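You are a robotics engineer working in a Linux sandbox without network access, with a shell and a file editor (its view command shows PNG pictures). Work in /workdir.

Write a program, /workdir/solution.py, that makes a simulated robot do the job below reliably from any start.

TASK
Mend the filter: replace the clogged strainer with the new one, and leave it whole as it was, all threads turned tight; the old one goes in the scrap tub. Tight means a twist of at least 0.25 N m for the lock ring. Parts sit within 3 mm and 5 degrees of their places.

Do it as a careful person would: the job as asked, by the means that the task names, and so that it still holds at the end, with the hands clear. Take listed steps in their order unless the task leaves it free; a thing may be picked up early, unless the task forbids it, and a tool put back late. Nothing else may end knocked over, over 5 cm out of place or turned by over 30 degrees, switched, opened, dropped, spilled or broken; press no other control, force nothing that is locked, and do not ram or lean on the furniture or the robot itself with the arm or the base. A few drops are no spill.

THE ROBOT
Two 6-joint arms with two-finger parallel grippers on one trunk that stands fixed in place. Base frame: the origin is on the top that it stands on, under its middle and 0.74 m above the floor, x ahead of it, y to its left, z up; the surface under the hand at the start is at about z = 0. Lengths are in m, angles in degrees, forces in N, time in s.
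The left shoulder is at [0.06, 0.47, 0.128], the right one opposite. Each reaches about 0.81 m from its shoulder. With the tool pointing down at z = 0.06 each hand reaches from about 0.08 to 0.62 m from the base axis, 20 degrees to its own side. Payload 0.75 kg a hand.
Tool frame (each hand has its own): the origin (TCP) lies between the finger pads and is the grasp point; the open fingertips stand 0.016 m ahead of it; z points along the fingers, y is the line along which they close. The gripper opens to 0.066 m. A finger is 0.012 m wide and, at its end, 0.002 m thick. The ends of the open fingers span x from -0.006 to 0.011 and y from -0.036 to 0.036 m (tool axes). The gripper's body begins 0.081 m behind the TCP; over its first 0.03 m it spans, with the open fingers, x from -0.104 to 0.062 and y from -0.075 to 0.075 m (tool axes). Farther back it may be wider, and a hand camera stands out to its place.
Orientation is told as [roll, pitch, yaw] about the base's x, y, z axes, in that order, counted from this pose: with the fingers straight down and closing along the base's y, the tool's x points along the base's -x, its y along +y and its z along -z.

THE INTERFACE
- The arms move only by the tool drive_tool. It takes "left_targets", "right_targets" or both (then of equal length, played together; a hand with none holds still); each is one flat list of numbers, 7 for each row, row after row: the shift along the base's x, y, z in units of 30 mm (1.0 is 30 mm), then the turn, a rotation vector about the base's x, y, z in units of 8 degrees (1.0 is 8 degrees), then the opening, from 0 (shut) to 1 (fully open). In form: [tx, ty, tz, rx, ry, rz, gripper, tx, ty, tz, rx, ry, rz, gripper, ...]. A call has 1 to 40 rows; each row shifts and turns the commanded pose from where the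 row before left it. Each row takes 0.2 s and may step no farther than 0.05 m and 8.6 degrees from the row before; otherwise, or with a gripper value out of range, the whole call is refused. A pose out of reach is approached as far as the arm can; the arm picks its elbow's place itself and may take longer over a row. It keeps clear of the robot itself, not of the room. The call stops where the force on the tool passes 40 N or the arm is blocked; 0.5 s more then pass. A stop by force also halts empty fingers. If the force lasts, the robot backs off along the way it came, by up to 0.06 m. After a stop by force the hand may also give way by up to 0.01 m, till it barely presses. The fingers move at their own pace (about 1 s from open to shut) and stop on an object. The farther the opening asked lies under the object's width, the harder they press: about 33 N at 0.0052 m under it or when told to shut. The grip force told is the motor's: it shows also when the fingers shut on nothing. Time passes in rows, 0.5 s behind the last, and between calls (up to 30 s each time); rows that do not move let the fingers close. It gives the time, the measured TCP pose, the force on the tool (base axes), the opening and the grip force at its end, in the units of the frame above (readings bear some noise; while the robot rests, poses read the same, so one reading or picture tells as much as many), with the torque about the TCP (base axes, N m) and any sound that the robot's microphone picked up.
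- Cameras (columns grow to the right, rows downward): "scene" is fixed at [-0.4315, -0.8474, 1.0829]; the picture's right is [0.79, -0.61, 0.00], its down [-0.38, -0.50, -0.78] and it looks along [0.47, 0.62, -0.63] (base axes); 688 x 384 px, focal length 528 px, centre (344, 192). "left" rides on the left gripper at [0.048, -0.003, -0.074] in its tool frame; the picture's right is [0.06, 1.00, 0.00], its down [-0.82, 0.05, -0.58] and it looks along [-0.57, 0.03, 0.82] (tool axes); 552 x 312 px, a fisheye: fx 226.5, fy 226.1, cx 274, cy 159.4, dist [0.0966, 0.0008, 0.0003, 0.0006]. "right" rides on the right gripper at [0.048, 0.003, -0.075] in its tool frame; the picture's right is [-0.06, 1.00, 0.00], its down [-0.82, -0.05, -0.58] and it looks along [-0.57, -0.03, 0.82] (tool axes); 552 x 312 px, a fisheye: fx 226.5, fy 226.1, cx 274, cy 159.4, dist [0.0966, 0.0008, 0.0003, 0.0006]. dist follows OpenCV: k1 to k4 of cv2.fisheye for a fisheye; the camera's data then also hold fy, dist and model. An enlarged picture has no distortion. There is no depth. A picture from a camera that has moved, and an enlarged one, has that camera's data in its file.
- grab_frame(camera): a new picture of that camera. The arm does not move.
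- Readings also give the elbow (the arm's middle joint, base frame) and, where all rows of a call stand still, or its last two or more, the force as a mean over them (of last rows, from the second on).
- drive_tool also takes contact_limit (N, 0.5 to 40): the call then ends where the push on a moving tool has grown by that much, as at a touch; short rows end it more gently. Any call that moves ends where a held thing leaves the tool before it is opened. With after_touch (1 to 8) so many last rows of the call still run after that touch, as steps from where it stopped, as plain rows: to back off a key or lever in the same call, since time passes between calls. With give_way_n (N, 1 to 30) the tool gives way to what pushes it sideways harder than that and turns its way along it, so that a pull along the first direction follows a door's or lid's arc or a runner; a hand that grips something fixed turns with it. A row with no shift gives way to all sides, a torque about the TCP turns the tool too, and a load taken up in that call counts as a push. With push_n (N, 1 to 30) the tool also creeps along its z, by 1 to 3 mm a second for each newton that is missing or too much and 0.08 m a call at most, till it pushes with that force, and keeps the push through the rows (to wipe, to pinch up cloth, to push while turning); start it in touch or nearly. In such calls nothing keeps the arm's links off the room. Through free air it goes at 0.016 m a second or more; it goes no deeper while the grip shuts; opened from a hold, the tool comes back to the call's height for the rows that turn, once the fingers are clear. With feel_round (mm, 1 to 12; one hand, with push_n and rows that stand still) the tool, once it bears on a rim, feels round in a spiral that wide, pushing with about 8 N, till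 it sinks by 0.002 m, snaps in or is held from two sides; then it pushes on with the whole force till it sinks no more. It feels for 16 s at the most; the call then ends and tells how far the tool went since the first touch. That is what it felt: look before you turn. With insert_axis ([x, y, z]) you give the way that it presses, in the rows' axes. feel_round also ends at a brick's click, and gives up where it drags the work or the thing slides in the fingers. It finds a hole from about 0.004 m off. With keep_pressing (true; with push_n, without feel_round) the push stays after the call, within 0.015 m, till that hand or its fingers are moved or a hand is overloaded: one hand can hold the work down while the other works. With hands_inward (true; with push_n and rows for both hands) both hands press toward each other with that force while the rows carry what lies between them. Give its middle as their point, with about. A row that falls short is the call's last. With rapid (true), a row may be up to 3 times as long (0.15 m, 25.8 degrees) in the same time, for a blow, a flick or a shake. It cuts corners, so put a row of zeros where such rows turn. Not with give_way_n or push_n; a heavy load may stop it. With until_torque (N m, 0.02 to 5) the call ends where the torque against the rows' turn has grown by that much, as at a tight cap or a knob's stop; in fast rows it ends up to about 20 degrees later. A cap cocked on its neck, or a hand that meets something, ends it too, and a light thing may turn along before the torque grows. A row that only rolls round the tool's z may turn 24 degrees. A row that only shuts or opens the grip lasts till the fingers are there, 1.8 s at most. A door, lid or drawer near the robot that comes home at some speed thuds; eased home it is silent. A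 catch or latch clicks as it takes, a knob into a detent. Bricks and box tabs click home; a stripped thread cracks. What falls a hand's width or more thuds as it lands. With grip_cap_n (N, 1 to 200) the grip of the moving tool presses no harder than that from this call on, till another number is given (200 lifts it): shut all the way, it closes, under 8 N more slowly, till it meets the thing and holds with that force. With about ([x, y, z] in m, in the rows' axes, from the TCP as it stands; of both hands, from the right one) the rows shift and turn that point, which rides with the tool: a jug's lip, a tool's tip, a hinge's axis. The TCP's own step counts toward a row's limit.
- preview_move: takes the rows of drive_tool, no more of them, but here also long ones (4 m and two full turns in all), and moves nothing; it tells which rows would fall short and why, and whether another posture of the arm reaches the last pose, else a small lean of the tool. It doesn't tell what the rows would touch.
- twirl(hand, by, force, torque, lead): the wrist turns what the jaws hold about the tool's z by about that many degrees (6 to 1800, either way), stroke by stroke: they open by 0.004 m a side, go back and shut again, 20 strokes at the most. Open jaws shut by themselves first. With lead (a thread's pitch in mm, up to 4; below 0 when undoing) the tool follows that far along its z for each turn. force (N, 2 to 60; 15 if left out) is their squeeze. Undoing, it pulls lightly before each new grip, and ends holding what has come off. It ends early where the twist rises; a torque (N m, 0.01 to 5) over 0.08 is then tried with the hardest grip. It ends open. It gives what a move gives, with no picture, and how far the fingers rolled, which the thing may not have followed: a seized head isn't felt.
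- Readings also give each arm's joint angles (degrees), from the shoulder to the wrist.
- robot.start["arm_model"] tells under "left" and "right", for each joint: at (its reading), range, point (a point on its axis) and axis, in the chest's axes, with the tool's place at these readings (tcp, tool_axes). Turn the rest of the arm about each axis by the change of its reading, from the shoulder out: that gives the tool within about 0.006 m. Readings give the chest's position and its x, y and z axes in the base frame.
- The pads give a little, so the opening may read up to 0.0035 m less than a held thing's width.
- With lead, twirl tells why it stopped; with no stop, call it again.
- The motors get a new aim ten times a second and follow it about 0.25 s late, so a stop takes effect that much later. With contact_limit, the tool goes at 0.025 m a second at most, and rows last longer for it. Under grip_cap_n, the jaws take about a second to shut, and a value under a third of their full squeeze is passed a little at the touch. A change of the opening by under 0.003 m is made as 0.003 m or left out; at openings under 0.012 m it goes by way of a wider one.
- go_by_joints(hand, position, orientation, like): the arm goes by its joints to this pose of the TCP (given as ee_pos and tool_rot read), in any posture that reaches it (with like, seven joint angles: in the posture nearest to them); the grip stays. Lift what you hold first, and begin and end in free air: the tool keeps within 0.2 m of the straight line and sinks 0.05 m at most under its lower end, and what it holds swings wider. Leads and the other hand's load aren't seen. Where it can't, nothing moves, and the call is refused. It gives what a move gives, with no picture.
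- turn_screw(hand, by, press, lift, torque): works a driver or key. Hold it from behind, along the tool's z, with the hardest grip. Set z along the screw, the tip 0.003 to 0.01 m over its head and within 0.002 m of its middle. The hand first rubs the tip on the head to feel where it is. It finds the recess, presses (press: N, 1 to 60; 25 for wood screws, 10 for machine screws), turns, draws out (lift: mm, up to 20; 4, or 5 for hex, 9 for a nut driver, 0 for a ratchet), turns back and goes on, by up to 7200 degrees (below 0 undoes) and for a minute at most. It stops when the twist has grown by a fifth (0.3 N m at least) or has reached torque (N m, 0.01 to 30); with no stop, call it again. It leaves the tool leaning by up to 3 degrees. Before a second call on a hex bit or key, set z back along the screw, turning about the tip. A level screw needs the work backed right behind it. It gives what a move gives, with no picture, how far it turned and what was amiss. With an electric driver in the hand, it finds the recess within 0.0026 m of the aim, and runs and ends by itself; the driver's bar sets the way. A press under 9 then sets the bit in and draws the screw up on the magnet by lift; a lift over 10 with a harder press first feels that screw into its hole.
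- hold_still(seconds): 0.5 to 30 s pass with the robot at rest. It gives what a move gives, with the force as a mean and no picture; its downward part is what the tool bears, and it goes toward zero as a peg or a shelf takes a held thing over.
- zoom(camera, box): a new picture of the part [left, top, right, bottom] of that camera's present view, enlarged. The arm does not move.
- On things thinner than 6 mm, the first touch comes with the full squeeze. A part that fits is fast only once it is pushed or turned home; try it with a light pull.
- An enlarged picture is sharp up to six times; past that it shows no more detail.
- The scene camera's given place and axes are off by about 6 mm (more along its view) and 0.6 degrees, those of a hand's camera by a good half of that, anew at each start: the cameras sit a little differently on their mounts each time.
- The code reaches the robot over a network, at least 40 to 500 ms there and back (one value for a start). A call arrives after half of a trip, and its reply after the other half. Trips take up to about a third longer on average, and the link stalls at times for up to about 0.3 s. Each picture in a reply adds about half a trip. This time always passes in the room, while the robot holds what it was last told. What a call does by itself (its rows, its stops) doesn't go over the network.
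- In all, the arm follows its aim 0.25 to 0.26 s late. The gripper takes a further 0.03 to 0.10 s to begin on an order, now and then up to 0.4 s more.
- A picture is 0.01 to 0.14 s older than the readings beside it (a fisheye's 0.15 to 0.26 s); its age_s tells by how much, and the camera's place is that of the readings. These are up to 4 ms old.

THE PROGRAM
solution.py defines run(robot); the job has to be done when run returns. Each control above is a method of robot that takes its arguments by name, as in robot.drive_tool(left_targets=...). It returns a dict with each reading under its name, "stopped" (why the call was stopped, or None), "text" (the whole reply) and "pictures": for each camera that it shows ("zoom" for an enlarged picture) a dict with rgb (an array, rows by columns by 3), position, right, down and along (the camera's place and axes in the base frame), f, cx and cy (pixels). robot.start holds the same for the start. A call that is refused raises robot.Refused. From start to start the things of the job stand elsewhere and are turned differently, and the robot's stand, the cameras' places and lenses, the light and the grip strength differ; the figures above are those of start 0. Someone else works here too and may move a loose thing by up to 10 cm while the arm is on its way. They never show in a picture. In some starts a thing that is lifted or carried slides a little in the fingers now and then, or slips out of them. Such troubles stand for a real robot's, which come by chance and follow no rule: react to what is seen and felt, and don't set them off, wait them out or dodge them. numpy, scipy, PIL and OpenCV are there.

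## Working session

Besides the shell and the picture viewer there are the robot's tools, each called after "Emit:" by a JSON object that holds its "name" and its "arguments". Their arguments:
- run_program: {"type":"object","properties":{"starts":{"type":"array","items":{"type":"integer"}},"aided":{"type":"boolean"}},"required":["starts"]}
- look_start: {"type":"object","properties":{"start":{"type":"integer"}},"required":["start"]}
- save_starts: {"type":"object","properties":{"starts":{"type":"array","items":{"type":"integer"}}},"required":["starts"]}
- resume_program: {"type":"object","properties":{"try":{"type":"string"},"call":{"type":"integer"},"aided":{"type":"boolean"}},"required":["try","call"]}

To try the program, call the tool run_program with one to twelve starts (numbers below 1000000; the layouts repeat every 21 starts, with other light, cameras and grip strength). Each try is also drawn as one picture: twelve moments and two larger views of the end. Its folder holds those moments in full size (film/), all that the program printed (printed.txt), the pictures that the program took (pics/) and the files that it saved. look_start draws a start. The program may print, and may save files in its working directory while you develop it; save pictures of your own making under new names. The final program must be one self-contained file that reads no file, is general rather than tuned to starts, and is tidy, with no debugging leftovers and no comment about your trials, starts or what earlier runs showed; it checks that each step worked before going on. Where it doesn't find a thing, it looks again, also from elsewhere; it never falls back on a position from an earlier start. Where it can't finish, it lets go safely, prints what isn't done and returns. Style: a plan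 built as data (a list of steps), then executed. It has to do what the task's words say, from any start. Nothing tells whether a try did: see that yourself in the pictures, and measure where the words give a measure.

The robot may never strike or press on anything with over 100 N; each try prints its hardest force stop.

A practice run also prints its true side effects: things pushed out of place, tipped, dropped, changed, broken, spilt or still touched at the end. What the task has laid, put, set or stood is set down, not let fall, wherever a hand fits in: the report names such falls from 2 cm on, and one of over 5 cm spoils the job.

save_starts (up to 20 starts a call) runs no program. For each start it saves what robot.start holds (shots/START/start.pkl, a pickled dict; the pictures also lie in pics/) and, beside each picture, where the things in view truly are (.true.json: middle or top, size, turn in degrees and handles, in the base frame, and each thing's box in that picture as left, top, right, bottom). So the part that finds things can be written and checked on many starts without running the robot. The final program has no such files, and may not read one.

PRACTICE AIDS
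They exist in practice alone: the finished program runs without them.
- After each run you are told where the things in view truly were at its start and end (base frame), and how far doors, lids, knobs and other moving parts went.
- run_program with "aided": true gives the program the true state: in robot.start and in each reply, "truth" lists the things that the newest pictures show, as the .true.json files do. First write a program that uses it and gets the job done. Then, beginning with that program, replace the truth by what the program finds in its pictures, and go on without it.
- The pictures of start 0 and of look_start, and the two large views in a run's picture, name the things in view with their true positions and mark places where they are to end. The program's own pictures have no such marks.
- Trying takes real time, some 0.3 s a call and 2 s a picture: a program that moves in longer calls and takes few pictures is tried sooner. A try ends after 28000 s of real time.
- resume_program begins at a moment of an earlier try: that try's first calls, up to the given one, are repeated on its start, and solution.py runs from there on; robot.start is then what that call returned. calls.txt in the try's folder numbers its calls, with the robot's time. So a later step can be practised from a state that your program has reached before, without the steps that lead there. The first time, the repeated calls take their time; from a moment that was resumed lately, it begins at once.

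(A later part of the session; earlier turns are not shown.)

```bash
cd /workdir && cat src/1geo.py src/2shapes.py src/2zparts.py
```

```text
"""Replace the strainer of a magnetic filter with two arms and their hand cameras.

Poses are 4 x 4 matrices in the base frame, in metres and radians; outlines of parts are in mm.
"""
from collections import namedtuple
from itertools import combinations, product

import cv2
import numpy as np
from scipy.spatial import ConvexHull
from scipy.spatial.transform import Rotation

MM = 0.001
DEG = np.pi / 180
UP = np.array([0.0, 0.0, 1.0])
TOOL_DOWN = np.diag([-1.0, 1.0, -1.0, 1.0])


class Trouble(Exception):
    """A step did not work."""


# ------------------------------------------------------------------------------------ geometry

def frame(place=(0, 0, 0), turn=(0, 0, 0)):
    """The pose at a place, turned by a rotation vector."""
    pose = np.eye(4)
    pose[:3, :3] = cv2.Rodrigues(np.array(turn, float))[0]
    pose[:3, 3] = place
    return pose


def inverse(pose):
    back = np.eye(4)
    back[:3, :3] = pose[:3, :3].T
    back[:3, 3] = -pose[:3, :3].T @ pose[:3, 3]
    return back


def carry(pose, points):
    return np.asarray(points, float) @ pose[:3, :3].T + pose[:3, 3]


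def gap(start, end):
    """The shift and the rotation vector, in base axes, that lead from one pose to another."""
    turn = Rotation.from_matrix(end[:3, :3] @ start[:3, :3].T).as_rotvec()
    return np.r_[end[:3, 3] - start[:3, 3], turn]


def moved(pose, shift=(0, 0, 0), turn=(0, 0, 0), about=None):
    """The pose turned about a point (its own origin by default) and shifted, in base axes."""
    about = pose[:3, 3] if about is None else np.asarray(about)
    return frame(about + shift, turn) @ frame(-about) @ pose


def length(vector):
    return np.linalg.norm(vector, axis=-1)


def unit(vector):
    return vector / (length(vector)[..., None] + 1e-12)


def swing(start, end):
    """The smallest rotation vector that turns one direction into another."""
    normal = np.cross(start, end)
    return unit(normal) * np.arctan2(length(normal), np.dot(start, end))


def heading(vector):
    return np.arctan2(vector[1], vector[0])


def wrapped(angle):
    return (angle + np.pi) % (2 * np.pi) - np.pi


def level(angle):
    return np.array([np.cos(angle), np.sin(angle), 0.0])


def upright(pose):
    return abs(pose[2, 2]) > 0.7


def tool_pose(place, facing, lean=0.0):
    """Fingers down, the camera looking towards `facing`, the fingertips leaning that way."""
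    return frame(place, UP * facing) @ frame(turn=(0, -lean, 0)) @ TOOL_DOWN


def doubt(*sizes):
    """The spread of a pose: along its x, y and z in mm, then about them in degrees."""
    return np.pad(sizes, (0, 6 - len(sizes))) * np.repeat([MM, DEG], 3)


class Belief:
    """A joint Gaussian estimate of named groups of unknowns, each kept in units of its spread."""

    def __init__(self):
        self.mean, self.cov = np.zeros(0), np.zeros((0, 0))
        self.slots, self.spread = {}, {}

    def reset(self, name, spread):
        if name not in self.slots:
            self.slots[name] = np.arange(len(spread)) + len(self.mean)
            self.mean = np.pad(self.mean, (0, len(spread)))
            self.cov = np.pad(self.cov, (0, len(spread)))
        self.spread[name] = np.array(spread, float)
        self.fade(name, 0.0)

    def fade(self, name, keep):
        """Keep only a share of what is known about a group."""
        slots = self.slots[name]
        self.mean[slots] *= keep
        self.cov[slots] *= keep
        self.cov[:, slots] *= keep
        self.cov[slots, slots] += 1 - keep ** 2

    def loosen(self, name, spread):
        """Allow that a group has changed by about this much."""
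        free = self.spread[name] > 0
        slots = self.slots[name][free]
        self.cov[slots, slots] += (spread[free] / self.spread[name][free]) ** 2

    def value(self, name, mean=None):
        return (self.mean if mean is None else mean)[self.slots[name]] * self.spread[name]

    def offset(self, name, mean=None):
        value = self.value(name, mean)
        return frame(value[:3], value[3:])

    def free(self, names):
        return np.concatenate([self.slots[n][self.spread[n] > 0] for n in dict.fromkeys(names)])

    def condition(self, slots, mean, cov):
        """Take over a new estimate of some unknowns and pass it on to the others."""
        old = self.cov[np.ix_(slots, slots)]
        gain = np.linalg.solve(old, self.cov[slots]).T
        self.mean = self.mean + gain @ (mean - self.mean[slots])
        self.cov = self.cov - gain @ (old - cov) @ gain.T
        self.cov = (self.cov + self.cov.T) / 2

# -------------------------------------------------------------------------------------- shapes

PAINTS = {
    "wood": (185, 150, 95), "red": (190, 25, 22), "blue": (15, 50, 135), "grey": (135, 135, 135),
    "black": (25, 23, 21), "white": (215, 210, 200), "mesh": (170, 168, 162), "bore": (80, 78, 74),
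    "slate": (55, 66, 76), "hole": (12, 14, 16), "dirt": (95, 48, 20), "yellow": (175, 150, 32),
}
PAINT_NAMES = list(PAINTS)
PAINT_COLOURS = np.array(list(PAINTS.values()), float)


def paint_codes(*names):
    return [PAINT_NAMES.index(name) for name in names]


def stepped(start, end, step=16 * MM):
    return np.linspace(start, end, int(length(end - start) / step) + 2)


class Lathe:
    """A solid of revolution about z, from rows of radius, height and the paint from there on."""

    def __init__(self, *rows):
        self.corners = np.array([row[:2] for row in rows], float) * MM
        paints = [rows[0][2]]
        for row in rows[1:-1]:
            paints.append(row[2] if len(row) > 2 else paints[-1])
        self.paints = np.array(paint_codes(*paints))
        self.start, self.end = self.corners[:-1], self.corners[1:]
        run = self.end - self.start
        self.flat = np.abs(run[:, 1]) < 1e-7
        self.slope = np.where(self.flat, 0, run[:, 0] / np.where(self.flat, 1, run[:, 1]))
        self.waist = self.start[:, 0] - self.slope * self.start[:, 1]
        self.low, self.high = np.minimum(self.start, self.end), np.maximum(self.start, self.end)
        radius, heights = self.corners[:, 0].max(), self.corners[:, 1]
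        self.box = np.array([(x, y, z) for x in (-radius, radius) for y in (-radius, radius)
                             for z in (heights.min(), heights.max())])
        self.cloud = np.array([r * level(angle) + z * UP for start, end in zip(self.start, self.end)
                               for r, z in stepped(start, end)[1:] for angle in np.arange(8) * 45 * DEG])

    def distance(self, points):
        """How far each point lies outside it, its hollows counted as filled."""
        out = length(points[:, None, :2]) - self.high[:, 0]
        up = np.maximum(self.low[:, 1] - points[:, 2:], points[:, 2:] - self.high[:, 1])
        return (np.hypot(out.clip(0), up.clip(0)) + np.maximum(out, up).clip(None, 0)).min(1)

    def hit(self, eye, rays):
        """The distance to the first face along each ray, and that face."""
        rise, girth = rays[:, 2:], self.waist + self.slope * eye[2]
        a = (rays[:, :2] ** 2).sum(1)[:, None] - (self.slope * rise) ** 2
        b = (rays[:, :2] @ eye[:2])[:, None] - self.slope * rise * girth
        with np.errstate(all="ignore"):
            root = np.sqrt(b * b - a * (eye[:2] @ eye[:2] - girth ** 2))
            wall = np.stack([(-b - root) / a, (-b + root) / a])
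            z = eye[2] + wall * rise
            inside = (z >= self.low[:, 1]) & (z <= self.high[:, 1]) & (wall > 0)
            wall = np.where(inside, wall, np.inf).min(0)
            disc = (self.start[:, 1] - eye[2]) / rise
            r = np.hypot(eye[0] + disc * rays[:, :1], eye[1] + disc * rays[:, 1:2])
            inside = (r >= self.low[:, 0]) & (r <= self.high[:, 0]) & (disc > 0)
        far = np.where(self.flat, np.where(inside, disc, np.inf), wall)
        return far.min(1), far.argmin(1)

    def edges(self, eye, spacing):
        """Points on its rims and on its contour as seen from the eye, with their tangents."""
        points, tangents = [], []
        for r, z in self.corners[self.corners[:, 0] > 0]:
            a = np.linspace(0, 2 * np.pi, max(16, int(2 * np.pi * r / spacing)), endpoint=False)
            points.append(np.c_[r * np.cos(a), r * np.sin(a), np.full(len(a), z)])
            tangents.append(np.c_[-np.sin(a), np.cos(a), np.zeros(len(a))])
        for i in np.flatnonzero(~self.flat):
            cosine = (self.waist[i] + self.slope[i] * eye[2]) / max(np.hypot(*eye[:2]), 1e-9)
            count = int(length(self.end[i] - self.start[i]) / spacing)
            if abs(cosine) < 1 and count:
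                line = np.linspace(self.start[i], self.end[i], 2 * count + 1)[1::2]
                for a in heading(eye) + np.array([1, -1]) * np.arccos(cosine):
                    points.append(line[:, :1] * level(a) + line[:, 1:] * UP)
                    tangents.append(np.tile(self.slope[i] * level(a) + UP, (count, 1)))
        return np.vstack(points), unit(np.vstack(tangents))


class Block:
    """A convex solid, from its corners and the pairs of corners whose edges show."""

    def __init__(self, corners, lines, paint):
        self.box, self.lines = np.array(corners, float) * MM, lines
        planes = ConvexHull(self.box).equations
        self.planes = planes[np.unique(planes.round(5), axis=0, return_index=True)[1]]
        self.paints = np.array(paint_codes(paint) * len(self.planes))
        self.cloud = np.vstack([self.box] + [stepped(*ends)[1:-1] for ends in combinations(self.box, 2)])

    def distance(self, points):
        return (points @ self.planes[:, :3].T + self.planes[:, 3]).max(1)

    def hit(self, eye, rays):
        facing = rays @ self.planes[:, :3].T
        with np.errstate(all="ignore"):
            far = -(self.planes[:, :3] @ eye + self.planes[:, 3]) / facing
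        entry = np.where(facing < 0, far, -np.inf)
        first, last = entry.max(1), np.where(facing > 0, far, np.inf).min(1)
        return np.where((first < last) & (first > 0), first, np.inf), entry.argmax(1)

    def edges(self, eye, spacing):
        points, tangents = [np.zeros((0, 3))], [np.zeros((0, 3))]
        for i, j in self.lines:
            count = max(1, int(length(self.box[j] - self.box[i]) / spacing))
            points.append(np.linspace(self.box[i], self.box[j], 2 * count + 1)[1::2])
            tangents.append(np.tile(self.box[j] - self.box[i], (count, 1)))
        return np.vstack(points), unit(np.vstack(tangents))


def cuboid(x, y, z, paint="black", shown=""):
    """A block between two values along each axis; its edges along the named axes show."""
    lines = [(i, i + bit) for axis, bit in zip("xyz", (4, 2, 1)) if axis in shown
             for i in range(8) if not i & bit]
    return Block(list(product(x, y, z)), lines, paint)


def finger_shapes(side):
    """One finger in tool axes, its inner face at y = 0: the tip, and the root behind it."""
    tip = [(7.8, 1.8, 16.5), (7.8, 0, 16.5), (-2.05, 0, 16.5), (-2.05, 1.8, 16.5)]
    middle = [(15.85, 20.4, -25), (12, 4, -25), (-16.95, 4, -25), (-16.95, 20.4, -25)]
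    root = [(24, 34, -55), (24, 7, -55), (-28, 7, -55), (-28, 34, -55)]
    return [Block([(x, side * y, z) for x, y, z in corners], lines, "black") for corners, lines
            in ((tip + middle, [(0, 1), (1, 2), (2, 6), (0, 4)]), (middle + root, []))]


FINGERS = {side: finger_shapes(side) for side in (1, -1)}
HAND = [cuboid((-28, 28), (-75, 75), (-111, -81)), cuboid((-28, 28), (-50, 50), (-81, -55)),
        cuboid((40, 62), (-15, 15), (-95, -69)), cuboid((-107, -65), (-22, 22), (-125, -82)),
        cuboid((-28, 28), (-36, 36), (-230, -111))]

CANISTER = Lathe((36, 0, "black"), (36, 5.8), (28.8, 11), (28.8, 100.7), (24.9, 100.7), (24.9, 114),
                 (23.8, 116), (21.9, 116), (19.7, 114.2, "hole"), (19.7, 12), (0, 12))
RING = Lathe((26.5, 17, "blue"), (26.5, 0), (29.6, 0), (29.6, 21), (22.2, 21), (22.2, 17))
LID = Lathe((0, 0, "grey"), (25, 0), (25, 3), (21.8, 3), (21.8, 38), (20.8, 39))
KNOB = Lathe((20, 39, "red"), (21.3, 39), (21.3, 51.6), (17.9, 55.8), (0, 55.8))
ROD = Lathe((0, -66.2, "grey"), (3.6, -66.2), (6.5, -63.5), (6.5, 0))
SHEATH = Lathe((0, 0, "black"), (7.7, 0), (11.4, 4), (11.4, 83.8), (12.3, 83.8), (14.8, 87.7), (14.8, 92),
               (17.9, 92), (17.9, 93.8), (16.6, 95.1), (12.4, 95.1), (12.4, 110), (9.7, 110),
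               (7.7, 108, "hole"), (7.7, 10), (0, 10))
NEW_STRAINER, OLD_STRAINER = (
    Lathe((15.4, 0, band), (16.9, 0), (18.5, 1.6), (18.5, 16), (17.8, 16, mesh), (17.8, 104, band),
          (18.5, 104), (18.5, 118.4), (16.9, 120), (15.4, 120, bore), (15.4, 0))
    for band, mesh, bore in (("white", "mesh", "bore"), ("dirt", "dirt", "hole")))
PLATE = cuboid((-100, 100), (-100, 100), (0, 9), "slate", "xy")
WIDE_SOCKET = Lathe((21, 9, "slate"), (21, 54), (15.6, 54), (12.6, 50.8, "hole"), (12.6, 9))
NARROW_SOCKET = Lathe((16.5, 9, "slate"), (16.5, 54), (11.3, 54), (8.3, 50.8, "hole"), (8.3, 9))
STUB = Lathe((13.3, 9, "slate"), (13.3, 20), (0, 20))
TUB_FLOOR = cuboid((-84, 84), (-54, 54), (0, 4), "yellow")
TUB_MOUTH = cuboid((-90, 90), (-60, 60), (46, 50), "yellow")
TUB_WALLS = [Block(carry(frame(turn=UP * quarter * 90 * DEG),
                         list(product((out - 3, out), (-half, half), (0, 50)))), [(5, 7)], "yellow")
             for quarter, (out, half) in enumerate([(90, 44), (60, 74)] * 2)]
VALVES = Lathe((72, 0, "wood"), (72, 55))
LEAFLET_ROOM = Block([(x, y, z) for front, z in ((115, 0), (195, 275)) for x in (front, 450)
                      for y in (-170, 400)], [], "white")
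TRUNK = Lathe((45, 0, "black"), (45, 80), (20, 80), (20, 600))
```

```bash
cd /workdir && cat src/3sight.py
```

```text
# --------------------------------------------------------------------------------------- sight

WORK_AREA = np.array([(-0.1, -0.56), (0.58, 0.5)])
UNSURE = 0.4
LIKELY, SURE, PLAIN = 0.42, 0.6, 0.72  # shares of an outline that a picture bears out
PICTURE_WORTH = 10  # the errors along an outline go together: it tells as much as so many points


class Thing:
    """Solids with an uncertain pose, on the table or riding on another thing or a hand."""

    def __init__(self, belief, name, solids):
        self.belief, self.name, self.solids = belief, name, solids
        self.parent, self.base, self.tail = None, np.eye(4), np.eye(4)
        self.box = np.vstack([solid.box for solid in solids])
        self.cloud = np.vstack([solid.cloud for solid in solids])

    def put(self, pose, spread, parent=None, pivot=0.0):
        """Expect it at this pose in the parent's frame; it may tilt about the pivot's height."""
        self.parent, self.base = parent, pose @ frame(UP * pivot)
        self.tail = frame(-UP * pivot)
        self.belief.reset(self.name, spread)

    def nudge(self, rise=0.0, spin=0.0):
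        self.tail = self.tail @ frame(UP * rise, UP * spin)

    def pose(self, mean=None):
        own = self.base @ self.belief.offset(self.name, mean) @ self.tail
        return self.parent.pose(mean) @ own if self.parent else own

    def point(self, height=0.0):
        return carry(self.pose(), UP * height)

    def lineage(self):
        return [self] + (self.parent.lineage() if self.parent else [])

    def unknowns(self):
        return [self.name] + (self.parent.unknowns() if self.parent else [])


class View:
    """A picture with its lens; points and rays are in the camera's frame."""

    def __init__(self, picture):
        self.rgb = picture["rgb"]
        self.image = cv2.GaussianBlur(self.rgb.astype(np.float32), (0, 0), 1.0)
        self.size = np.array(self.rgb.shape[1::-1])
        self.focal = np.array([picture["f"], picture.get("fy", picture["f"])])
        self.centre = np.array([picture["cx"], picture["cy"]])
        self.bend = picture["dist"] if picture.get("model") == "fisheye" else None
        axes = np.array([picture["right"], picture["down"], picture["along"]]).T
        self.told = frame(picture["position"], Rotation.from_matrix(axes).as_rotvec())

    def stretch(self, angle):
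        return 1 + sum(k * angle ** (2 * i + 2) for i, k in enumerate(self.bend))

    def pixels(self, points):
        if self.bend is None:
            return points[:, :2] / np.maximum(points[:, 2:], 1e-3) * self.focal + self.centre
        angle = np.arctan2(length(points[:, None, :2]), points[:, 2:])
        return unit(points[:, :2]) * angle * self.stretch(angle) * self.focal + self.centre

    def rays(self, pixels):
        plane = (np.asarray(pixels, float) - self.centre) / self.focal
        if self.bend is None:
            return unit(np.c_[plane, np.ones(len(plane))])
        angle = radius = length(plane[:, None])
        for _ in range(10):
            angle = radius / self.stretch(angle)
        return np.c_[unit(plane) * np.sin(angle), np.cos(angle)]

    def grid(self):
        """The rays of every fourth pixel, row by row, and the number of rows."""
        pixels = np.mgrid[2:self.size[0]:4, 2:self.size[1]:4].T
        return self.rays(pixels.reshape(-1, 2)), len(pixels)

    def misfits(self, light=1.0):
        """How unlike each pixel is to each paint; the hue counts far more than the brightness."""
        shade = np.array([[1, -1, 0], [0, -0.6, 0.6], [0.07, 0.07, 0.07]]).T
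        found, known = (np.log(rgb + 12) @ shade for rgb in (self.image * light, PAINT_COLOURS))
        return length(found[:, :, None] - known)

    def paints(self):
        """The nearest paint of each pixel, with the table's wood as the measure of the light."""
        middle = self.image[:130, 170:380].reshape(-1, 3)
        red, green, blue = middle.T
        wood = middle[(red > 1.1 * blue) & (blue > 0.4 * green) & (green > 50)]
        return self.misfits(PAINT_COLOURS[0] / np.median(wood, axis=0) if len(wood) > 500 else 1.0).argmin(2)


def as_seen(camera, things):
    return [(solid, inverse(camera) @ thing.pose()) for thing in things for solid in thing.solids]


def first_hits(solids, rays):
    """For each ray: the distance to the nearest solid, which solid, which face, which paint."""
    far = np.full(len(rays), np.inf)
    solid, face, paint = np.full(len(rays), -1), np.zeros(len(rays), int), np.zeros(len(rays), int)
    for index, (shape, pose) in enumerate(solids):
        middle = carry(pose, shape.box.mean(0))
        radius = length(shape.box - shape.box.mean(0)).max()
        near = np.flatnonzero(middle @ middle - (rays @ middle) ** 2 < radius ** 2)
        if len(near):
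            distance, which = shape.hit(inverse(pose)[:3, 3], rays[near] @ pose[:3, :3])
            nearer = distance < far[near]
            near, which = near[nearer], which[nearer]
            far[near], solid[near] = distance[nearer], index
            face[near], paint[near] = which, shape.paints[which]
    return far, solid, face, paint


class Outline:
    """The edges that some things should show in a view, and how the picture bears them out."""

    def __init__(self, view, camera, things, others, mean):
        self.view = view
        solids, found = [], []
        for owner, thing in enumerate(things + others):
            pose = inverse(camera) @ thing.pose(mean)
            for shape in thing.solids:
                if owner < len(things):
                    far = length(carry(pose, shape.box.mean(0)))
                    points, tangents = shape.edges(inverse(pose)[:3, 3], 7 * far / view.focal[0])
                    seen = carry(pose, points)
                    pixels = view.pixels(seen)
                    along = view.pixels(carry(pose, points + 1e-4 * tangents)) - pixels
                    shown = (seen[:, 2] > 0.02) & ((pixels > 4) & (pixels < view.size - 5)).all(1)
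                    found.append([column[shown] for column in (
                        points, pixels, unit(along[:, ::-1] * [1, -1]), length(seen),
                        np.full(len(points), owner), np.full(len(points), len(solids)))])
                solids.append((shape, pose))
        points, pixels, normals, distance, owners, own = map(np.concatenate, zip(*found))
        rays = view.rays(np.vstack([pixels - 1.2 * normals, pixels + 1.2 * normals, pixels]))
        far, solid, face, paint = (column.reshape(3, -1) for column in first_hits(solids, rays))
        shown = ((far[2] > distance - 1.2 * MM) & (solid[:2] == own).any(0)
                 & ((solid[0] != solid[1]) | (face[0] != face[1])))
        self.points, self.pixels, self.normals = points[shown], pixels[shown], normals[shown]
        self.owners = owners[shown]
        first, second = PAINT_COLOURS[paint[:2, shown]]
        self.contrast, self.strong = unit(second - first), length(second - first) > 75
        self.hue = unit(np.cross(first, second))
        self.tinted = np.isin(paint[:2, shown], paint_codes("slate", "wood")).all(0) & self.strong

    def across(self, camera, things, mean):
        """Where the edge points fall along their normals under another estimate."""
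        poses = np.array([inverse(camera) @ thing.pose(mean) for thing in things])[self.owners]
        seen = np.einsum("nij,nj->ni", poses[:, :3, :3], self.points) + poses[:, :3, 3]
        return (self.view.pixels(seen) * self.normals).sum(1)

    def matches(self, reach):
        """How far off each edge is found along its normal, and how clear it is (0 to 1).

        Between slate and wood the change of hue counts, which the board's shadow lacks.
        """
        steps = np.arange(-reach - 1, reach + 1.01, 0.5)
        grid = self.pixels[:, None] + steps[:, None] * self.normals[:, None]
        along = self.normals[:, None, ::-1] * [1, -1]
        strip = np.mean([cv2.remap(self.view.image, (grid + side * along).astype(np.float32), None,
                                   cv2.INTER_LINEAR, borderMode=cv2.BORDER_REPLICATE)
                         for side in (-2, 0, 2)], axis=0)
        slope, steps = (strip[:, 4:] - strip[:, :-4]) / 2, steps[2:-2]
        size, signed = length(slope), (slope * self.contrast[:, None]).sum(2)
        edge = size * 0.7 + np.where(self.strong[:, None], 0.3 * signed + 0.2 * signed.clip(None, 0), 0)
        light = length(strip.mean(1))
        hue = (np.cross(strip[:, 2:-2], slope) * self.hue[:, None]).sum(2) / (light[:, None] + 1)
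        edge = np.where(self.tinted[:, None], 2 * hue + 0.1 * edge, edge)
        left, middle, right = edge[:, :-2], edge[:, 1:-1], edge[:, 2:]
        peak, steps = (middle >= left) & (middle > right), steps[1:-1]
        merit = peak * np.sqrt(np.clip(middle, 0, 40)) / (1 + (steps / (0.7 * reach)) ** 2)
        best = np.arange(len(merit)), merit.argmax(1)
        bend = np.minimum(left[best] - 2 * middle[best] + right[best], -1e-6)
        fine = 0.25 * np.clip((left[best] - right[best]) / bend, -1, 1)
        faint = 0.9 + 0.008 * light
        return steps[best[1]] + fine, peak[best] * np.clip((middle[best] / faint - 1) / 4, 0, 1)

    def best_shift(self, reach):
        """The shift of the whole outline that lays it on the most edges."""
        image = cv2.GaussianBlur(self.view.image, (0, 0), 1.5)
        slopes = [np.pad(cv2.Sobel(image, -1, *order, scale=1 / 8), ((reach,), (reach,), (0,)))
                  for order in ((1, 0), (0, 1))]
        votes = np.zeros((reach + 1, reach + 1), np.float32)
        for i in range(0, len(self.pixels), max(1, len(self.pixels) // 250)):
            u, v = np.round(self.pixels[i]).astype(int)
            window = np.s_[v:v + 2 * reach + 1:2, u:u + 2 * reach + 1:2]
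            slope = slopes[0][window] * self.normals[i, 0] + slopes[1][window] * self.normals[i, 1]
            edge = slope @ self.contrast[i] if self.strong[i] else length(slope) / 2
            votes += np.clip(edge, 0, 10)
        row, column = np.unravel_index(cv2.GaussianBlur(votes, (0, 0), 1).argmax(), votes.shape)
        return 2.0 * np.array([column, row]) - reach

    def support(self):
        """The share of the outline that the picture shows where it is expected."""
        if len(self.pixels) < 15:
            return 0.0
        off, clear = self.matches(3)
        return np.average((np.abs(off) < 1.5) & (clear > 0.2), weights=0.15 + self.strong)


def fit(belief, view, arm, things, others, good, tries):
    """Lay the things' outlines on the picture; the belief takes the result if it is good."""
    slots = belief.free(arm.camera_unknowns() + [n for thing in things for n in thing.unknowns()])
    prior, spread = belief.mean[slots], belief.cov[np.ix_(slots, slots)]
    firmness = np.linalg.inv(spread)

    def with_values(values):
        mean = belief.mean.copy()
        mean[slots] = values
        return mean

    def outline_at(values):
        mean = with_values(values)
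        return Outline(view, arm.camera(mean), things, others, mean)

    def across(outline, values):
        mean = with_values(values)
        return outline.across(arm.camera(mean), things, mean)

    def refine(values, search):
        for reach in ((0, 40, 29, 20, 14, 10) if search else ()) + (7, 5, 3, 3, 2):
            outline = outline_at(values)
            if len(outline.pixels) < 15:
                return 0.0, values, None, None
            here = across(outline, values)
            slope = np.array([across(outline, values + 1e-3 * step) - here
                              for step in np.eye(len(slots))]).T / 1e-3
            if reach:
                off, clear = outline.matches(reach)
                trust, tolerance = (clear * (0.1 + outline.strong), 0.7) if reach > 7 else (clear, 0.35)
            else:
                blur = np.sqrt(((slope @ spread) * slope).sum(1).mean())
                off = outline.normals @ outline.best_shift(int(np.clip(3.5 * blur, 12, 160)))
            change = np.zeros(len(slots))
            for _ in range(5):
                weight = (trust / (reach + (off - slope @ change) ** 2 / (tolerance ** 2 * reach)) ** 2
                          if reach else np.full(len(off), 1e-2))
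                normal = (slope.T * weight) @ slope + firmness
                change = np.linalg.solve(normal, slope.T @ (weight * off) + firmness @ (prior - values))
            values = values + change
        support = outline_at(values).support()
        surprise = (values - prior) @ firmness @ (values - prior)
        return support - 0.002 * surprise, values, normal - firmness, weight.sum()

    draws = np.random.default_rng(0).multivariate_normal(prior, spread, tries)
    results = []
    for values, search in [(prior, False), (prior, True)] + [(draw, True) for draw in draws]:
        results.append(refine(values, search))
        merit, values, evidence, amount = max(results, key=lambda result: result[0])
        if merit > PLAIN and len(results) > 1:
            break
    if merit > good:
        pull = (evidence + firmness) @ (values - prior)
        share = min(1.0, PICTURE_WORTH / amount)
        cov = np.linalg.inv(share * evidence + firmness)
        belief.condition(slots, prior + share * cov @ pull, cov)
    return merit


def painted_share(view, near, paints):
    """For each pixel, how much it counts as having one of the paints; what is near hides it."""
    rays, rows = view.grid()
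    hidden = (np.isfinite(first_hits(near, rays)[0]) | (rays[:, 2] < 0.55)).reshape(rows, -1)
    hidden = cv2.resize(cv2.dilate(hidden.astype(np.uint8), np.ones((3, 3))), tuple(view.size)) > 0
    painted = np.isin(view.paints(), paint_codes(*paints)) & ~hidden
    _, patches, sizes, _ = cv2.connectedComponentsWithStats((~painted).astype(np.uint8), connectivity=4)
    painted |= sizes[patches, cv2.CC_STAT_AREA] < 2500
    return cv2.GaussianBlur(np.where(hidden, UNSURE, painted), (0, 0), 1.5)


def filling(view, camera, painted, solid, pose, shifts):
    """For each shift of a pose, how much more of the paint lies within the solid than around it."""
    middle, half = solid.box.mean(0), np.ptp(solid.box, axis=0) / 2
    inside = middle + half * list(product(*[np.linspace(-0.92, 0.92, 5) if size > 40 * MM
                                            else (-0.6, 0, 0.6) for size in half]))
    square = np.array([step[:2] / np.abs(step).max() for step in map(level, np.arange(24) * 15 * DEG)])
    around = middle + square @ np.diag(half + 7 * MM)[np.abs(pose[2, :3]) < 0.7]
    spots = shifts[:, None] + carry(pose, np.vstack([inside, around]))
    pixels = view.pixels(carry(inverse(camera), spots.reshape(-1, 3))).astype(np.float32)
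    share = cv2.remap(painted, pixels.reshape(len(shifts), -1, 2), None, cv2.INTER_LINEAR, borderValue=UNSURE)
    return share[:, :len(inside)].mean(1) - share[:, len(inside):].mean(1)


def guesses(view, camera, marks, rests):
    """Poses at which the marks (solid, its height, where its paint shows) fit the view; best first."""
    solid, height, painted = marks[0]
    rays = view.rays(np.argwhere(painted[::2, ::2] > 0.6)[:, ::-1] * 2) @ camera[:3, :3].T
    floor = camera[:3, 3] - rays * camera[2, 3] / np.minimum(rays[:, 2:], -1e-3)
    rays = rays[((floor[:, :2] > WORK_AREA[0]) & (floor[:, :2] < WORK_AREA[1])).all(1) & (rays[:, 2] < -0.55)]
    rays, found, kept = rays[::len(rays) // 1500 + 1], [], []
    for rest in rests if len(rays) else ():
        centre = carry(rest, solid.box.mean(0) + UP * height)
        places = camera[:3, 3] + rays * (centre[2] - camera[2, 3]) / rays[:, 2:]
        score = np.mean([filling(view, camera, shown, shape, rest @ frame(UP * rise), places - centre)
                         for shape, rise, shown in marks], axis=0)
        found += [(score[i], places[i], moved(rest, places[i] - centre)) for i in np.argsort(-score)[:60]]
    apart = np.ptp(solid.box, axis=0).max() / 2
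    for score, place, pose in sorted(found, key=lambda guess: -guess[0]):
        if score > 0.3 and all(length(place - other) > apart or pose[:3, 2] @ rival[:3, 2] < 0.3
                               for other, rival in kept):
            kept.append((place, pose))
    return [pose for _, pose in kept]
```

```bash
cd /workdir && cat src/4arm.py
```

```text
# ---------------------------------------------------------------------------------------- arms

JOINTS = [0, 1, 3, 4, 5, 6]
FULL_OPENING = 0.066
PAD = np.array([2.7, 0, 8]) * MM
STRAIGHT_WRIST = 12 * DEG
# A joint rests off its aim by its sag per N m of load, and trails it by its play and its drag per N m.
SERVO_SAG = np.array([0, 0.15, 0.14, 0.3, 0.45, 0]) * DEG
SERVO_PLAY = np.array([0.25, 0.23, 0.33, 0, 0, 0.19]) * DEG
SERVO_DRAG = np.array([0, 0.044, 0.01, 0, 0, 0]) * DEG
MOST_DRIFT = 2.5 * DEG


def eased(steps):
    """Shares of a way, slow at both ends and no more than 1 / steps apart on average."""
    shares = np.linspace(0, 1, int(1.25 * steps) + 2)[1:]
    return shares - 0.4 * np.sin(2 * np.pi * shares) / (2 * np.pi)


class Finger:
    """A finger as the hand's camera sees it."""

    def __init__(self, arm, side):
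        self.arm, self.side, self.solids = arm, side, FINGERS[side]

    def pose(self, mean=None):
        return self.arm.pose(mean) @ frame((0, self.side * self.arm.opening / 2, 0))

    def unknowns(self):
        return self.arm.unknowns()


class Arm:
    """An arm's kinematics, the errors of its readings, and moves that allow for soft joints."""

    def __init__(self, robot, belief, side, team):
        self.robot, self.belief, self.side, self.team = robot, belief, side, team
        model, chest = robot.start["arm_model"][side], np.array(robot.start["chest position"])
        self.home = np.array(model["at"])[JOINTS] * DEG
        self.limits = np.array(model["range"])[JOINTS] * DEG
        self.pivots = np.array(model["point"])[JOINTS] + chest
        self.axes = unit(np.array(model["axis"])[JOINTS])
        self.rest = frame(model["tcp"] + chest,
                          Rotation.from_matrix(np.array(model["tool_axes"]).T).as_rotvec())
        self.shoulder = self.pivots[1]
        tool, axes, pivots = self.chain(np.zeros(6))
        self.upper_arm, self.forearm = pivots[2] - pivots[1], length(pivots[4] - pivots[2])
        self.wrist, self.sense = length(tool[:3, 3] - pivots[4]), np.sign(axes[0, 2])
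        belief.reset(side + " joints", np.array([1.2, 1.2, 1.5, 2.5, 2.5, 2.5]) * DEG)
        belief.reset(side + " give", np.array([0, 0.1, 0.15, 0, 0.5, 0]) * DEG)
        belief.reset(side + " slack", doubt(0.5, 0.5, 0.5, 0.3, 0.3, 0.3))
        belief.reset(side + " mount", doubt(2.3, 2.3, 4.2, 0.3, 0.3, 0.3))
        self.fingers = [Finger(self, 1), Finger(self, -1)]
        self.told, self.known = None, {}
        self.read(robot.start)
        self.lens = View(robot.start["pictures"][side])
        self.mount = inverse(self.told) @ self.lens.told
        self.grip = 1.0
        self.resync()

    # Kinematics

    def chain(self, angles):
        """The tool's pose and the joints' axes and pivots at these angles."""
        link, axes, pivots = np.eye(4), np.zeros((6, 3)), np.zeros((6, 3))
        for i, angle in enumerate(angles - self.home):
            axes[i], pivots[i] = link[:3, :3] @ self.axes[i], carry(link, self.pivots[i])
            joint = frame(turn=self.axes[i] * angle)
            joint[:3, 3] = self.pivots[i] - joint[:3, :3] @ self.pivots[i]
            link = link @ joint
        return link @ self.rest, axes, pivots

    def solve(self, pose, angles):
        """The joint angles for a pose, nearest to the given ones, and whether they reach it."""
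        for _ in range(30):
            tool, axes, pivots = self.chain(angles)
            error = gap(tool, pose)
            if np.abs(error).max() < 2e-5:
                break
            jacobian = np.vstack([np.cross(axes, tool[:3, 3] - pivots).T, axes.T])
            step = np.linalg.solve(jacobian.T @ jacobian + 1e-5 * np.eye(6), jacobian.T @ error)
            angles = np.clip(angles + step * min(1, 0.4 / np.abs(step).max()), *self.limits.T)
        return angles, np.abs(error).max() < 5e-4

    def posture(self, pose):
        """The joint angles for a pose with the elbow up and the forearm rolled least, or None."""
        wrist = carry(pose, -UP * self.wrist) - self.shoulder
        upper, fore, span = length(self.upper_arm), self.forearm, length(wrist)
        if not 0.12 < span < upper + fore - 0.006:
            return None
        slope = np.arctan2(length(wrist[:2]), wrist[2])
        first = slope - np.arccos((span ** 2 + upper ** 2 - fore ** 2) / (2 * span * upper))
        second = slope + np.arccos((span ** 2 + fore ** 2 - upper ** 2) / (2 * span * fore))
        first -= np.arctan2(self.upper_arm[0], self.upper_arm[2])
        left = inverse(frame(turn=UP * heading(wrist)) @ frame(turn=(0, second, 0))) @ pose
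        roll = wrapped(2 * heading(left[:3, 2])) / 2
        left = frame(turn=-UP * roll) @ left
        angles = np.array([heading(wrist), first, second - first, roll,
                           np.arctan2(left[0, 2], left[2, 2]), np.arctan2(left[1, 0], left[1, 1])])
        angles[[0, 3, 5]] *= self.sense
        free = (angles > self.limits[:, 0] + 8 * DEG) & (angles < self.limits[:, 1] - 8 * DEG)
        return angles if free.all() else None

    def eased_into_reach(self, pose):
        """The pose, with the fingers leaning outwards as far as it takes to bring it well within reach."""
        axis = level(self.bearing(pose[:3, 3]) - 90 * DEG)
        options = [moved(pose, turn=axis * lean * DEG) for lean in range(0, 26, 5)]
        return next((option for option in options if self.posture(moved(option, UP * 8 * MM)) is not None), pose)

    def awkwardness(self, *poses):
        """A cost for a way through poses that twists the wrist or nears a stretched or singular posture."""
        postures = [self.posture(pose) for pose in poses]
        if any(angles is None for angles in postures):
            return np.inf
        _, _, elbow, roll, pitch, spin = np.transpose(postures) / DEG
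        if np.ptp(np.sign(pitch)) or np.abs(pitch).min() < 8:
            return np.inf
        outreach = np.array([length((carry(pose, -UP * self.wrist) - self.shoulder)[:2]) for pose in poses])
        strains = [(55 - elbow) / 12, (20 - np.abs(pitch)) / 10, (0.16 - outreach) / 0.03]
        return ((roll / 40) ** 2 + (spin / 90) ** 2 + (np.clip(strains, 0, None) ** 2).sum(0)).max()

    def load(self, angles):
        """The torque of the arm's own weight on each joint."""
        tool, axes, pivots = self.chain(angles)
        masses = [(2, 0.8, pivots[1] + pivots[2]), (3, 0.8, pivots[2] + pivots[4]),
                  (6, 1.1, pivots[4] + tool[:3, 3])]
        return sum((np.arange(6) < joints) * (np.cross(ends / 2 - pivots, -9.81 * mass * UP) * axes).sum(1)
                   for joints, mass, ends in masses)

    def stretch(self, start, end):
        """The length of a move between two postures, turns counted as ways."""
        shift = length(self.chain(end)[0][:3, 3] - self.chain(start)[0][:3, 3])
        return max(shift, np.abs(end - start).max() / (220 * DEG))

    def bearing(self, point):
        return heading(point - self.shoulder)

    # Where the hand truly is

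    def read(self, reply):
        before = self.told
        turn = Rotation.from_euler("xyz", reply[self.side + "_tool_rot"], degrees=True)
        self.told = frame(reply[self.side + "_ee_pos"], turn.as_rotvec()) @ TOOL_DOWN
        self.angles = self.solve(self.told, np.array(reply[self.side + "_joint angles"])[JOINTS] * DEG)[0]
        self.weight, self.known = self.load(self.angles), {}
        self.opening = reply[self.side + "_opening"]
        self.force = np.array(reply.get(self.side + "_mean force", reply[self.side + "_force"]))
        self.torque = np.array(reply[self.side + "_ft_torque"])
        if before is not None:
            way = length(gap(before, self.told) * [1, 1, 1, 0.15, 0.15, 0.15])
            self.belief.fade(self.side + " slack", np.exp(-way / 0.1))

    def misreading(self, weight, mean=None):
        value = self.belief.value
        return value(self.side + " joints", mean) + value(self.side + " give", mean) * weight

    def pose(self, mean=None):
        error = self.misreading(self.weight, mean)
        key = error.tobytes()
            self.known[key] = self.chain(self.angles + error)[0]
        return self.known[key] @ self.belief.offset(self.side + " slack", mean)

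    def lineage(self):
        return [self]

    def unknowns(self):
        return [self.side + name for name in (" joints", " give", " slack")]

    def camera(self, mean=None):
        return self.pose(mean) @ self.mount @ self.belief.offset(self.side + " mount", mean)

    def camera_unknowns(self):
        return self.unknowns() + [self.side + " mount"]

    def readings_for(self, pose, angles):
        """The joint readings at which the hand truly has this pose, and whether it can."""
        error = self.misreading(self.load(angles))
        true, reached = self.solve(pose @ inverse(self.belief.offset(self.side + " slack")), angles + error)
        return true - self.misreading(self.load(true - error)), reached

    # Moves

    def resync(self):
        """Take the motors' aim to be where it just holds the arm."""
        self.strain, self.drift = np.zeros(6), np.zeros(6)
        self.aim = self.chain(self.angles - SERVO_SAG * self.weight)[0]

    def call(self, control, **arguments):
        """Use a control of the robot; returns why it stopped early or fell short, if it did."""
        self.reply = getattr(self.robot, control)(**arguments)
        for arm in self.team.values():
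            arm.read(self.reply)
        stop = self.reply["stopped"] or ("out of reach" in self.reply["text"] and "out of reach")
        if stop:
            self.resync()
        return stop

    def check(self, stop):
        if stop:
            raise Trouble(f"the {self.side} arm was stopped: {stop}")

    def motors_for(self, angles, before):
        """The motors' aim that pulls each joint through its friction, from before to these readings."""
        load = self.load(angles)
        play = SERVO_PLAY + SERVO_DRAG * np.abs(load)
        self.strain = np.clip(self.strain + 12 * (angles - before), -play, play)
        return angles + self.strain - SERVO_SAG * load - self.drift

    def learn(self, before, wanted):
        """After a free move, put the miss down to the friction as far as it can be, and the rest to drift."""
        play = SERVO_PLAY + SERVO_DRAG * np.abs(self.weight)
        strain = wanted + self.strain - self.angles
        slid = (self.angles - before) * np.sign(self.strain) > 0.1 * DEG
        self.strain = np.where(slid, self.strain, np.clip(strain, -play, play))
        self.drift = self.drift + 0.55 * (self.strain - strain)
        if np.abs(self.drift).max() > MOST_DRIFT:
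            self.resync()

    def drive(self, waypoints, free=True, rest=1, **options):
        """Lead the joints through readings; returns the stop, if any."""
        aims, steps, start = [self.aim], [], self.angles
        for angles, before in zip(waypoints, [start, *waypoints]):
            aims.append(self.chain(self.motors_for(angles, before))[0])
            step = gap(*aims[-2:])
            parts = int(max(length(step[:3]) / 0.048, length(step[3:]) / (8.4 * DEG))) + 1
            steps += [step / parts] * parts
        steps += [np.zeros(6)] * rest
        for first in range(0, len(steps), 40):
            rows = {self.side + "_targets": [float(value) for step in steps[first:first + 40]
                                             for value in (*step[:3] / 0.03, *step[3:] / (8 * DEG), self.grip)]}
            if len(steps) > 8 and "fall short" in self.robot.preview_move(**rows)["text"]:
                return "out of reach"
            for step in steps[first:first + 40]:
                self.aim = moved(self.aim, step[:3], step[3:])
            stop = self.call("drive_tool", **rows, **options)
            if stop:
                return stop
        if waypoints and free:
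            self.learn(start, waypoints[-1])
        return None

    def leap(self, angles):
        """Go to these readings by the joints alone."""
        motors = self.motors_for(angles, self.angles)
        aim = self.chain(motors)[0]
        turn = Rotation.from_matrix((aim @ TOOL_DOWN)[:3, :3]).as_euler("xyz", degrees=True)
        self.check(self.call("go_by_joints", hand=self.side, position=aim[:3, 3].tolist(),
                             orientation=turn.tolist(), like=np.insert(motors / DEG, 2, 0).tolist()))
        self.aim = aim

    def follow(self, path):
        """Follow joint readings; rows cannot lead the wrist through straight, so it leaps there."""
        pitches = np.array([angles[4] for angles in path]) * np.sign(self.angles[4])
        if (pitches < 0).any():
            crossing = np.argmax(pitches < 0)
            before = np.flatnonzero(pitches[:crossing] > STRAIGHT_WRIST).max(initial=-1)
            after = np.flatnonzero(pitches < -STRAIGHT_WRIST).min(initial=len(path) - 1)
            self.check(self.drive(path[:before + 1], rest=0))
            self.leap(path[after])
            self.follow(path[after + 1:])
        else:
            self.check(self.drive(path))

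    def line(self, start, end, angles, speed):
        """Joint readings that lead the pads straight, eased at both ends; the wrist rolls the way it can."""
        start, end = start @ frame(PAD), end @ frame(PAD)
        shift, tip = end[:3, 3] - start[:3, 3], swing(start[:3, 2], end[:3, 2])
        roll = heading((inverse(moved(start, turn=tip)) @ end)[:3, 0])
        for roll in (roll, roll - np.sign(roll) * 2 * np.pi):
            waypoints = [angles]
            for share in eased(max(length(shift), np.hypot(length(tip), roll) / (220 * DEG)) / speed):
                pose = moved(start, share * shift, share * tip) @ frame(turn=UP * share * roll)
                readings, reached = self.readings_for(pose @ frame(-PAD), waypoints[-1])
                if not reached:
                    break
                waypoints.append(readings)
            else:
                return waypoints[1:]
        raise Trouble(f"the {self.side} arm cannot reach there")

    def route(self, poses, speed=0.03):
        waypoints = [self.angles]
        for start, end in zip([self.pose(), *poses], poses):
            waypoints += self.line(start, end, waypoints[-1], speed)
        return waypoints[1:]

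    def go(self, *poses, speed=0.03, **options):
        self.check(self.drive(self.route(poses, speed), **options))

    def settle(self, pose, tip=(0, 0, 0), tries=3):
        """Nudge the joints till a point that rides on the hand is where the pose has it."""
        for _ in range(tries):
            miss = length(carry(pose, tip) - carry(self.pose(), tip))
            if miss < 1.2 * MM and length(gap(self.pose(), pose)[3:]) < 0.9 * DEG:
                return
            wanted = self.readings_for(pose, self.angles)[0] - self.angles
            wanted[np.abs(wanted) < 0.08 * DEG] = 0
            self.check(self.drive([self.angles + wanted / 2, self.angles + wanted]))

    def set_fingers(self, opening, **options):
        self.grip = min(1.0, opening / FULL_OPENING)
        return self.drive([], **options)
```

```bash
cd /workdir && cat src/5cell.py
```

```text
# ------------------------------------------------------------------------------- the workplace

BETWEEN_FINGERS = [150, 20, 400, 160]
LOOKOUTS = {
    "left": [(0.20, 0.21, -65, -15), (0.15, 0.28, -70, -15), (0.22, 0.09, -65, 0),
             (0.10, 0.17, -85, -15), (0.32, 0.20, -45, 0), (0.20, 0.30, 0, -15)],
    "right": [(0.25, -0.25, 55, -15), (0.14, -0.27, 70, -15), (0.27, -0.14, 55, 0),
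              (0.10, -0.17, 85, -15), (0.37, -0.28, 35, 0), (0.32, -0.40, 15, -15)],
}
RESTS = {"left": (0.20, 0.33, -85, 0), "right": (0.25, -0.34, 90, 0)}
FIELD = 110 * MM
RAISE, RISES = np.array([0, 1, 0, 0, 0, 0]) * DEG, (0, 7, 14, 26)
ROOM = 25 * MM
NUDGE, SHIFTED = doubt(0.7, 0.7, 0.7, 0.4, 0.4, 0.4), doubt(6, 6, 4, 3, 3, 3)
LYING = doubt(6, 25, 25, 8, 5)

# How to search for a thing: its signs, each a list of (solid, its height, its paints), the poses
# it may rest in, their spread when upright, in how many turns it looks alike, and how much of its
# outline must show.
Search = namedtuple("Search", "signs rests spread turns proof", defaults=[1, SURE])


def lookout(x, y, facing, lean):
    return tool_pose((x, y, 0.3), facing * DEG, lean * DEG)


class Cell:
    """Both arms and all that is known of the things around them."""

    def __init__(self, robot):
        self.robot, self.belief = robot, Belief()
        self.arms = {}
        self.arms.update({side: Arm(robot, self.belief, side, self.arms) for side in ("left", "right")})
        self.things, self.searches, self.missing, self.unseen = {}, {}, set(), set()

    def add(self, name, solids, parent=None, place=(0, 0, 0), spread=doubt(0), search=None):
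        thing = self.things[name] = Thing(self.belief, name, solids)
        thing.put(frame(np.array(place) * MM), spread, self.things.get(parent))
        if search:
            self.searches[thing] = search
            if not parent:
                self.missing.add(thing)
        return thing

    def other(self, arm):
        return next(other for other in self.arms.values() if other is not arm)

    def present(self):
        return [thing for thing in self.things.values() if not self.missing & set(thing.lineage())]

    def family(self, head):
        """The thing or hand's riders, after the thing itself."""
        riders = [thing for thing in self.present() if head in thing.lineage()[1:]]
        return [head] * isinstance(head, Thing) + riders

    # Looking

    def picture(self, arm, points=None):
        """An enlarged picture of the hand's camera, round the points or between the fingers."""
        box = BETWEEN_FINGERS
        if points is not None:
            seen = carry(inverse(arm.camera()), points)
            middle = unit(unit(seen).mean(0)) * np.median(length(seen))
            field = [middle + FIELD / 2 * level(angle) for angle in np.arange(4) * 90 * DEG]
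            pixels = arm.lens.pixels(np.vstack([seen, field]))
            low = np.clip(pixels.min(0) - 8, 0, arm.lens.size - 40)
            box = [int(x) for x in (*low, *np.clip(pixels.max(0) + 8, low + 40, arm.lens.size))]
        return View(self.robot.zoom(camera=arm.side, box=box)["pictures"]["zoom"])

    def outlines(self, *heads):
        return np.vstack([carry(thing.pose(), thing.cloud) for head in heads
                          for thing in self.family(head) if thing not in self.unseen])

    def match(self, arm, view, things, good, tries=3):
        """How well the view shows the things; above `good`, what is known of them is updated."""
        things = [thing for thing in things if thing not in self.unseen]
        if not things:
            return 0.0
        others = self.present() + arm.fingers + self.other(arm).fingers
        others = [thing for thing in others if thing not in things and thing not in self.unseen]
        return fit(self.belief, view, arm, things, others, good, tries)

    def unsettle(self, head):
        """Allow that a thing has been nudged, and that the loose parts in it have shifted."""
        self.belief.loosen(head.name, NUDGE)
        for rider in self.family(head)[1:]:
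            if rider in self.searches:
                self.belief.fade(rider.name, 0.8)

    def mistrust(self):
        """Allow that the arms' errors and the places of the free things were misjudged."""
        for side in self.arms:
            self.belief.loosen(side + " joints", self.belief.spread[side + " joints"] / 2)
        for thing in self.present():
            if not thing.parent:
                self.belief.loosen(thing.name, SHIFTED)

    def look(self, arm, *heads, good=LIKELY, around=()):
        """Whether one new picture shows each of these things about where it is thought to be."""
        view, seen = self.picture(arm, self.outlines(*around or heads)), []
        for head in heads:
            self.unsettle(head)
            seen.append(self.match(arm, view, self.family(head), good) > good)
        return all(seen)

    def seems_raised(self, arm, thing, rise):
        """Whether the colours in a new picture fit a thing better at this rise than where it is expected."""
        view = self.picture(arm, self.outlines(thing.parent))
        self.match(arm, view, [thing.parent], LIKELY)
        shown, paintings = [other for other in self.present() + arm.fingers if other not in self.unseen], []
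        for step in (rise, -rise):
            paintings.append(first_hits(as_seen(arm.camera(), shown), view.grid()[0])[3])
            thing.nudge(step)
        telling = paintings[0] != paintings[1]
        misfits = view.misfits()[2::4, 2::4].reshape(len(telling), -1)
        expected, raised = (misfits[telling, painting[telling]].sum() for painting in paintings)
        say("raised?", thing.name, np.round(np.array([expected, raised]) / max(1, telling.sum()), 2), telling.sum())
        return telling.sum() > 60 and raised < 0.85 * expected

    def spot(self, arm, thing):
        """Search the hand's present view for a thing."""
        view = View(self.robot.grab_frame(camera=arm.side)["pictures"][arm.side])
        camera, search = arm.camera(), self.searches[thing]
        self.missing.add(thing)
        tall = [other for other in self.present() if np.ptp(other.box[:, 2]) > 0.1 and other not in self.unseen]
        near = as_seen(camera, arm.fingers + self.family(arm) + tall)
        self.missing.discard(thing)
        for sign in search.signs:
            marks = [(solid, height, painted_share(view, near, paints)) for solid, height, paints in sign]
            for pose in guesses(view, camera, marks, search.rests)[:4]:
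                before = self.belief.mean.copy(), self.belief.cov.copy()
                if self.confirm(arm, thing, pose):
                    return True
                self.belief.mean, self.belief.cov = before
        self.missing.add(thing)
        return False

    def confirm(self, arm, thing, pose):
        """Whether a close picture shows the thing near this pose; its riders tell how it is turned."""
        search, riders = self.searches[thing], self.family(thing)[1:]
        thing.put(pose, search.spread if upright(pose) else LYING, pivot=thing.box[:, 2].mean())
        points = self.outlines(thing)
        view = self.picture(arm, np.vstack([points + 12 * MM, points - 12 * MM]))
        if search.turns > 1:
            if self.match(arm, view, [thing], SURE, 8) < SURE:
                return False
            merits = []
            for _ in range(search.turns):
                merits.append(self.match(arm, view, riders, np.inf, 0))
                thing.nudge(spin=2 * np.pi / search.turns)
            thing.nudge(spin=2 * np.pi / search.turns * np.argmax(merits))
            if max(merits) < sorted(merits)[-2] + 0.08:
                return False
        elif riders and self.match(arm, view, [thing] + riders, LIKELY, 8) > LIKELY:
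            for rider in riders:
                self.match(arm, view, [rider], SURE, 6)
        return self.match(arm, view, [thing] + riders, search.proof) > search.proof

    def find(self, arm, thing):
        """Search from where the hand is, then from one lookout after another."""
        if self.spot(arm, thing):
            return
        for searcher in (arm, self.other(arm)):
            for place in LOOKOUTS[searcher.side]:
                self.travel(searcher, lookout(*place))
                if self.spot(searcher, thing):
                    return
            self.travel(searcher, lookout(*RESTS[searcher.side]))
        raise Trouble(f"the {thing.name} is nowhere to be seen")

    # Keeping clear

    def obstacles(self, arm, spared=()):
        """The solids of each thing in a hand's way, with the base frame in that thing's frame."""
        other = self.other(arm)
        things = [thing for thing in self.present() + other.fingers
                  if thing not in spared and thing not in self.family(arm)]
        return [(thing.solids, inverse(thing.pose())) for thing in things] + [(HAND, inverse(other.pose()))]

    def load_cloud(self, arm):
        held = self.family(arm)
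        return carry(inverse(arm.pose()), self.outlines(held[0])) if held else np.zeros((0, 3))

    def travel(self, arm, pose, speed=0.03):
        """Go to a pose joint by joint, with the arm raised or by way of its rest if things require."""
        start, goal = arm.angles + arm.misreading(arm.weight), arm.posture(pose)
        if goal is None:
            raise Trouble(f"the {arm.side} arm cannot reach there")
        cloud = np.vstack([hand_cloud(arm.opening), self.load_cloud(arm)])
        obstacles, rest = self.obstacles(arm), arm.posture(lookout(*RESTS[arm.side]))
        detours = [(0.1 * (up + down) + 4 * len(via), [start - RAISE * up, *via, goal - RAISE * down])
                   for up, down, via in product(RISES, RISES, ([], [rest]))]
        best = np.inf, None
        for effort, detour in sorted(detours, key=lambda option: option[0]):
            if effort + 0.7 > best[0]:
                break
            path = [first + share * (last - first) for first, last in zip([start, *detour], [*detour, goal])
                    for share in eased(arm.stretch(first, last) / speed) if (first != last).any()]
            gaps = np.array([clearances(carry(arm.chain(angles)[0], cloud), obstacles)
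                             for angles in [start] + path])
            wanted, least = gaps[[0, -1]].min(0) - 3 * MM, gaps.min(0)
            cost = effort + 1e4 * (((ROOM - gaps) ** 2).sum() + (wanted - least).max().clip(0))
            if cost < best[0] and (least >= wanted.clip(None, 0)).all():
                best = cost, path
        if best[1] is None:
            raise Trouble(f"the {arm.side} hand has no free way")
        arm.follow([angles - arm.misreading(arm.load(angles)) for angles in best[1]])


def hand_cloud(opening):
    fingers = [solid.cloud + (0, side * opening / 2, 0) for side in FINGERS for solid in FINGERS[side]]
    return np.vstack([solid.cloud for solid in HAND] + fingers)


def clearances(points, obstacles):
    """The least distance from the points to the table and to each obstacle, up to ROOM."""
    gaps = [min(ROOM, points[:, 2].min())]
    for solids, base in obstacles:
        own, least = carry(base, points), ROOM
        for solid in solids:
            near = own[((own > solid.box.min(0) - ROOM) & (own < solid.box.max(0) + ROOM)).all(1)]
            least = solid.distance(near).min(initial=least)
        gaps.append(least)
    return np.array(gaps)
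```

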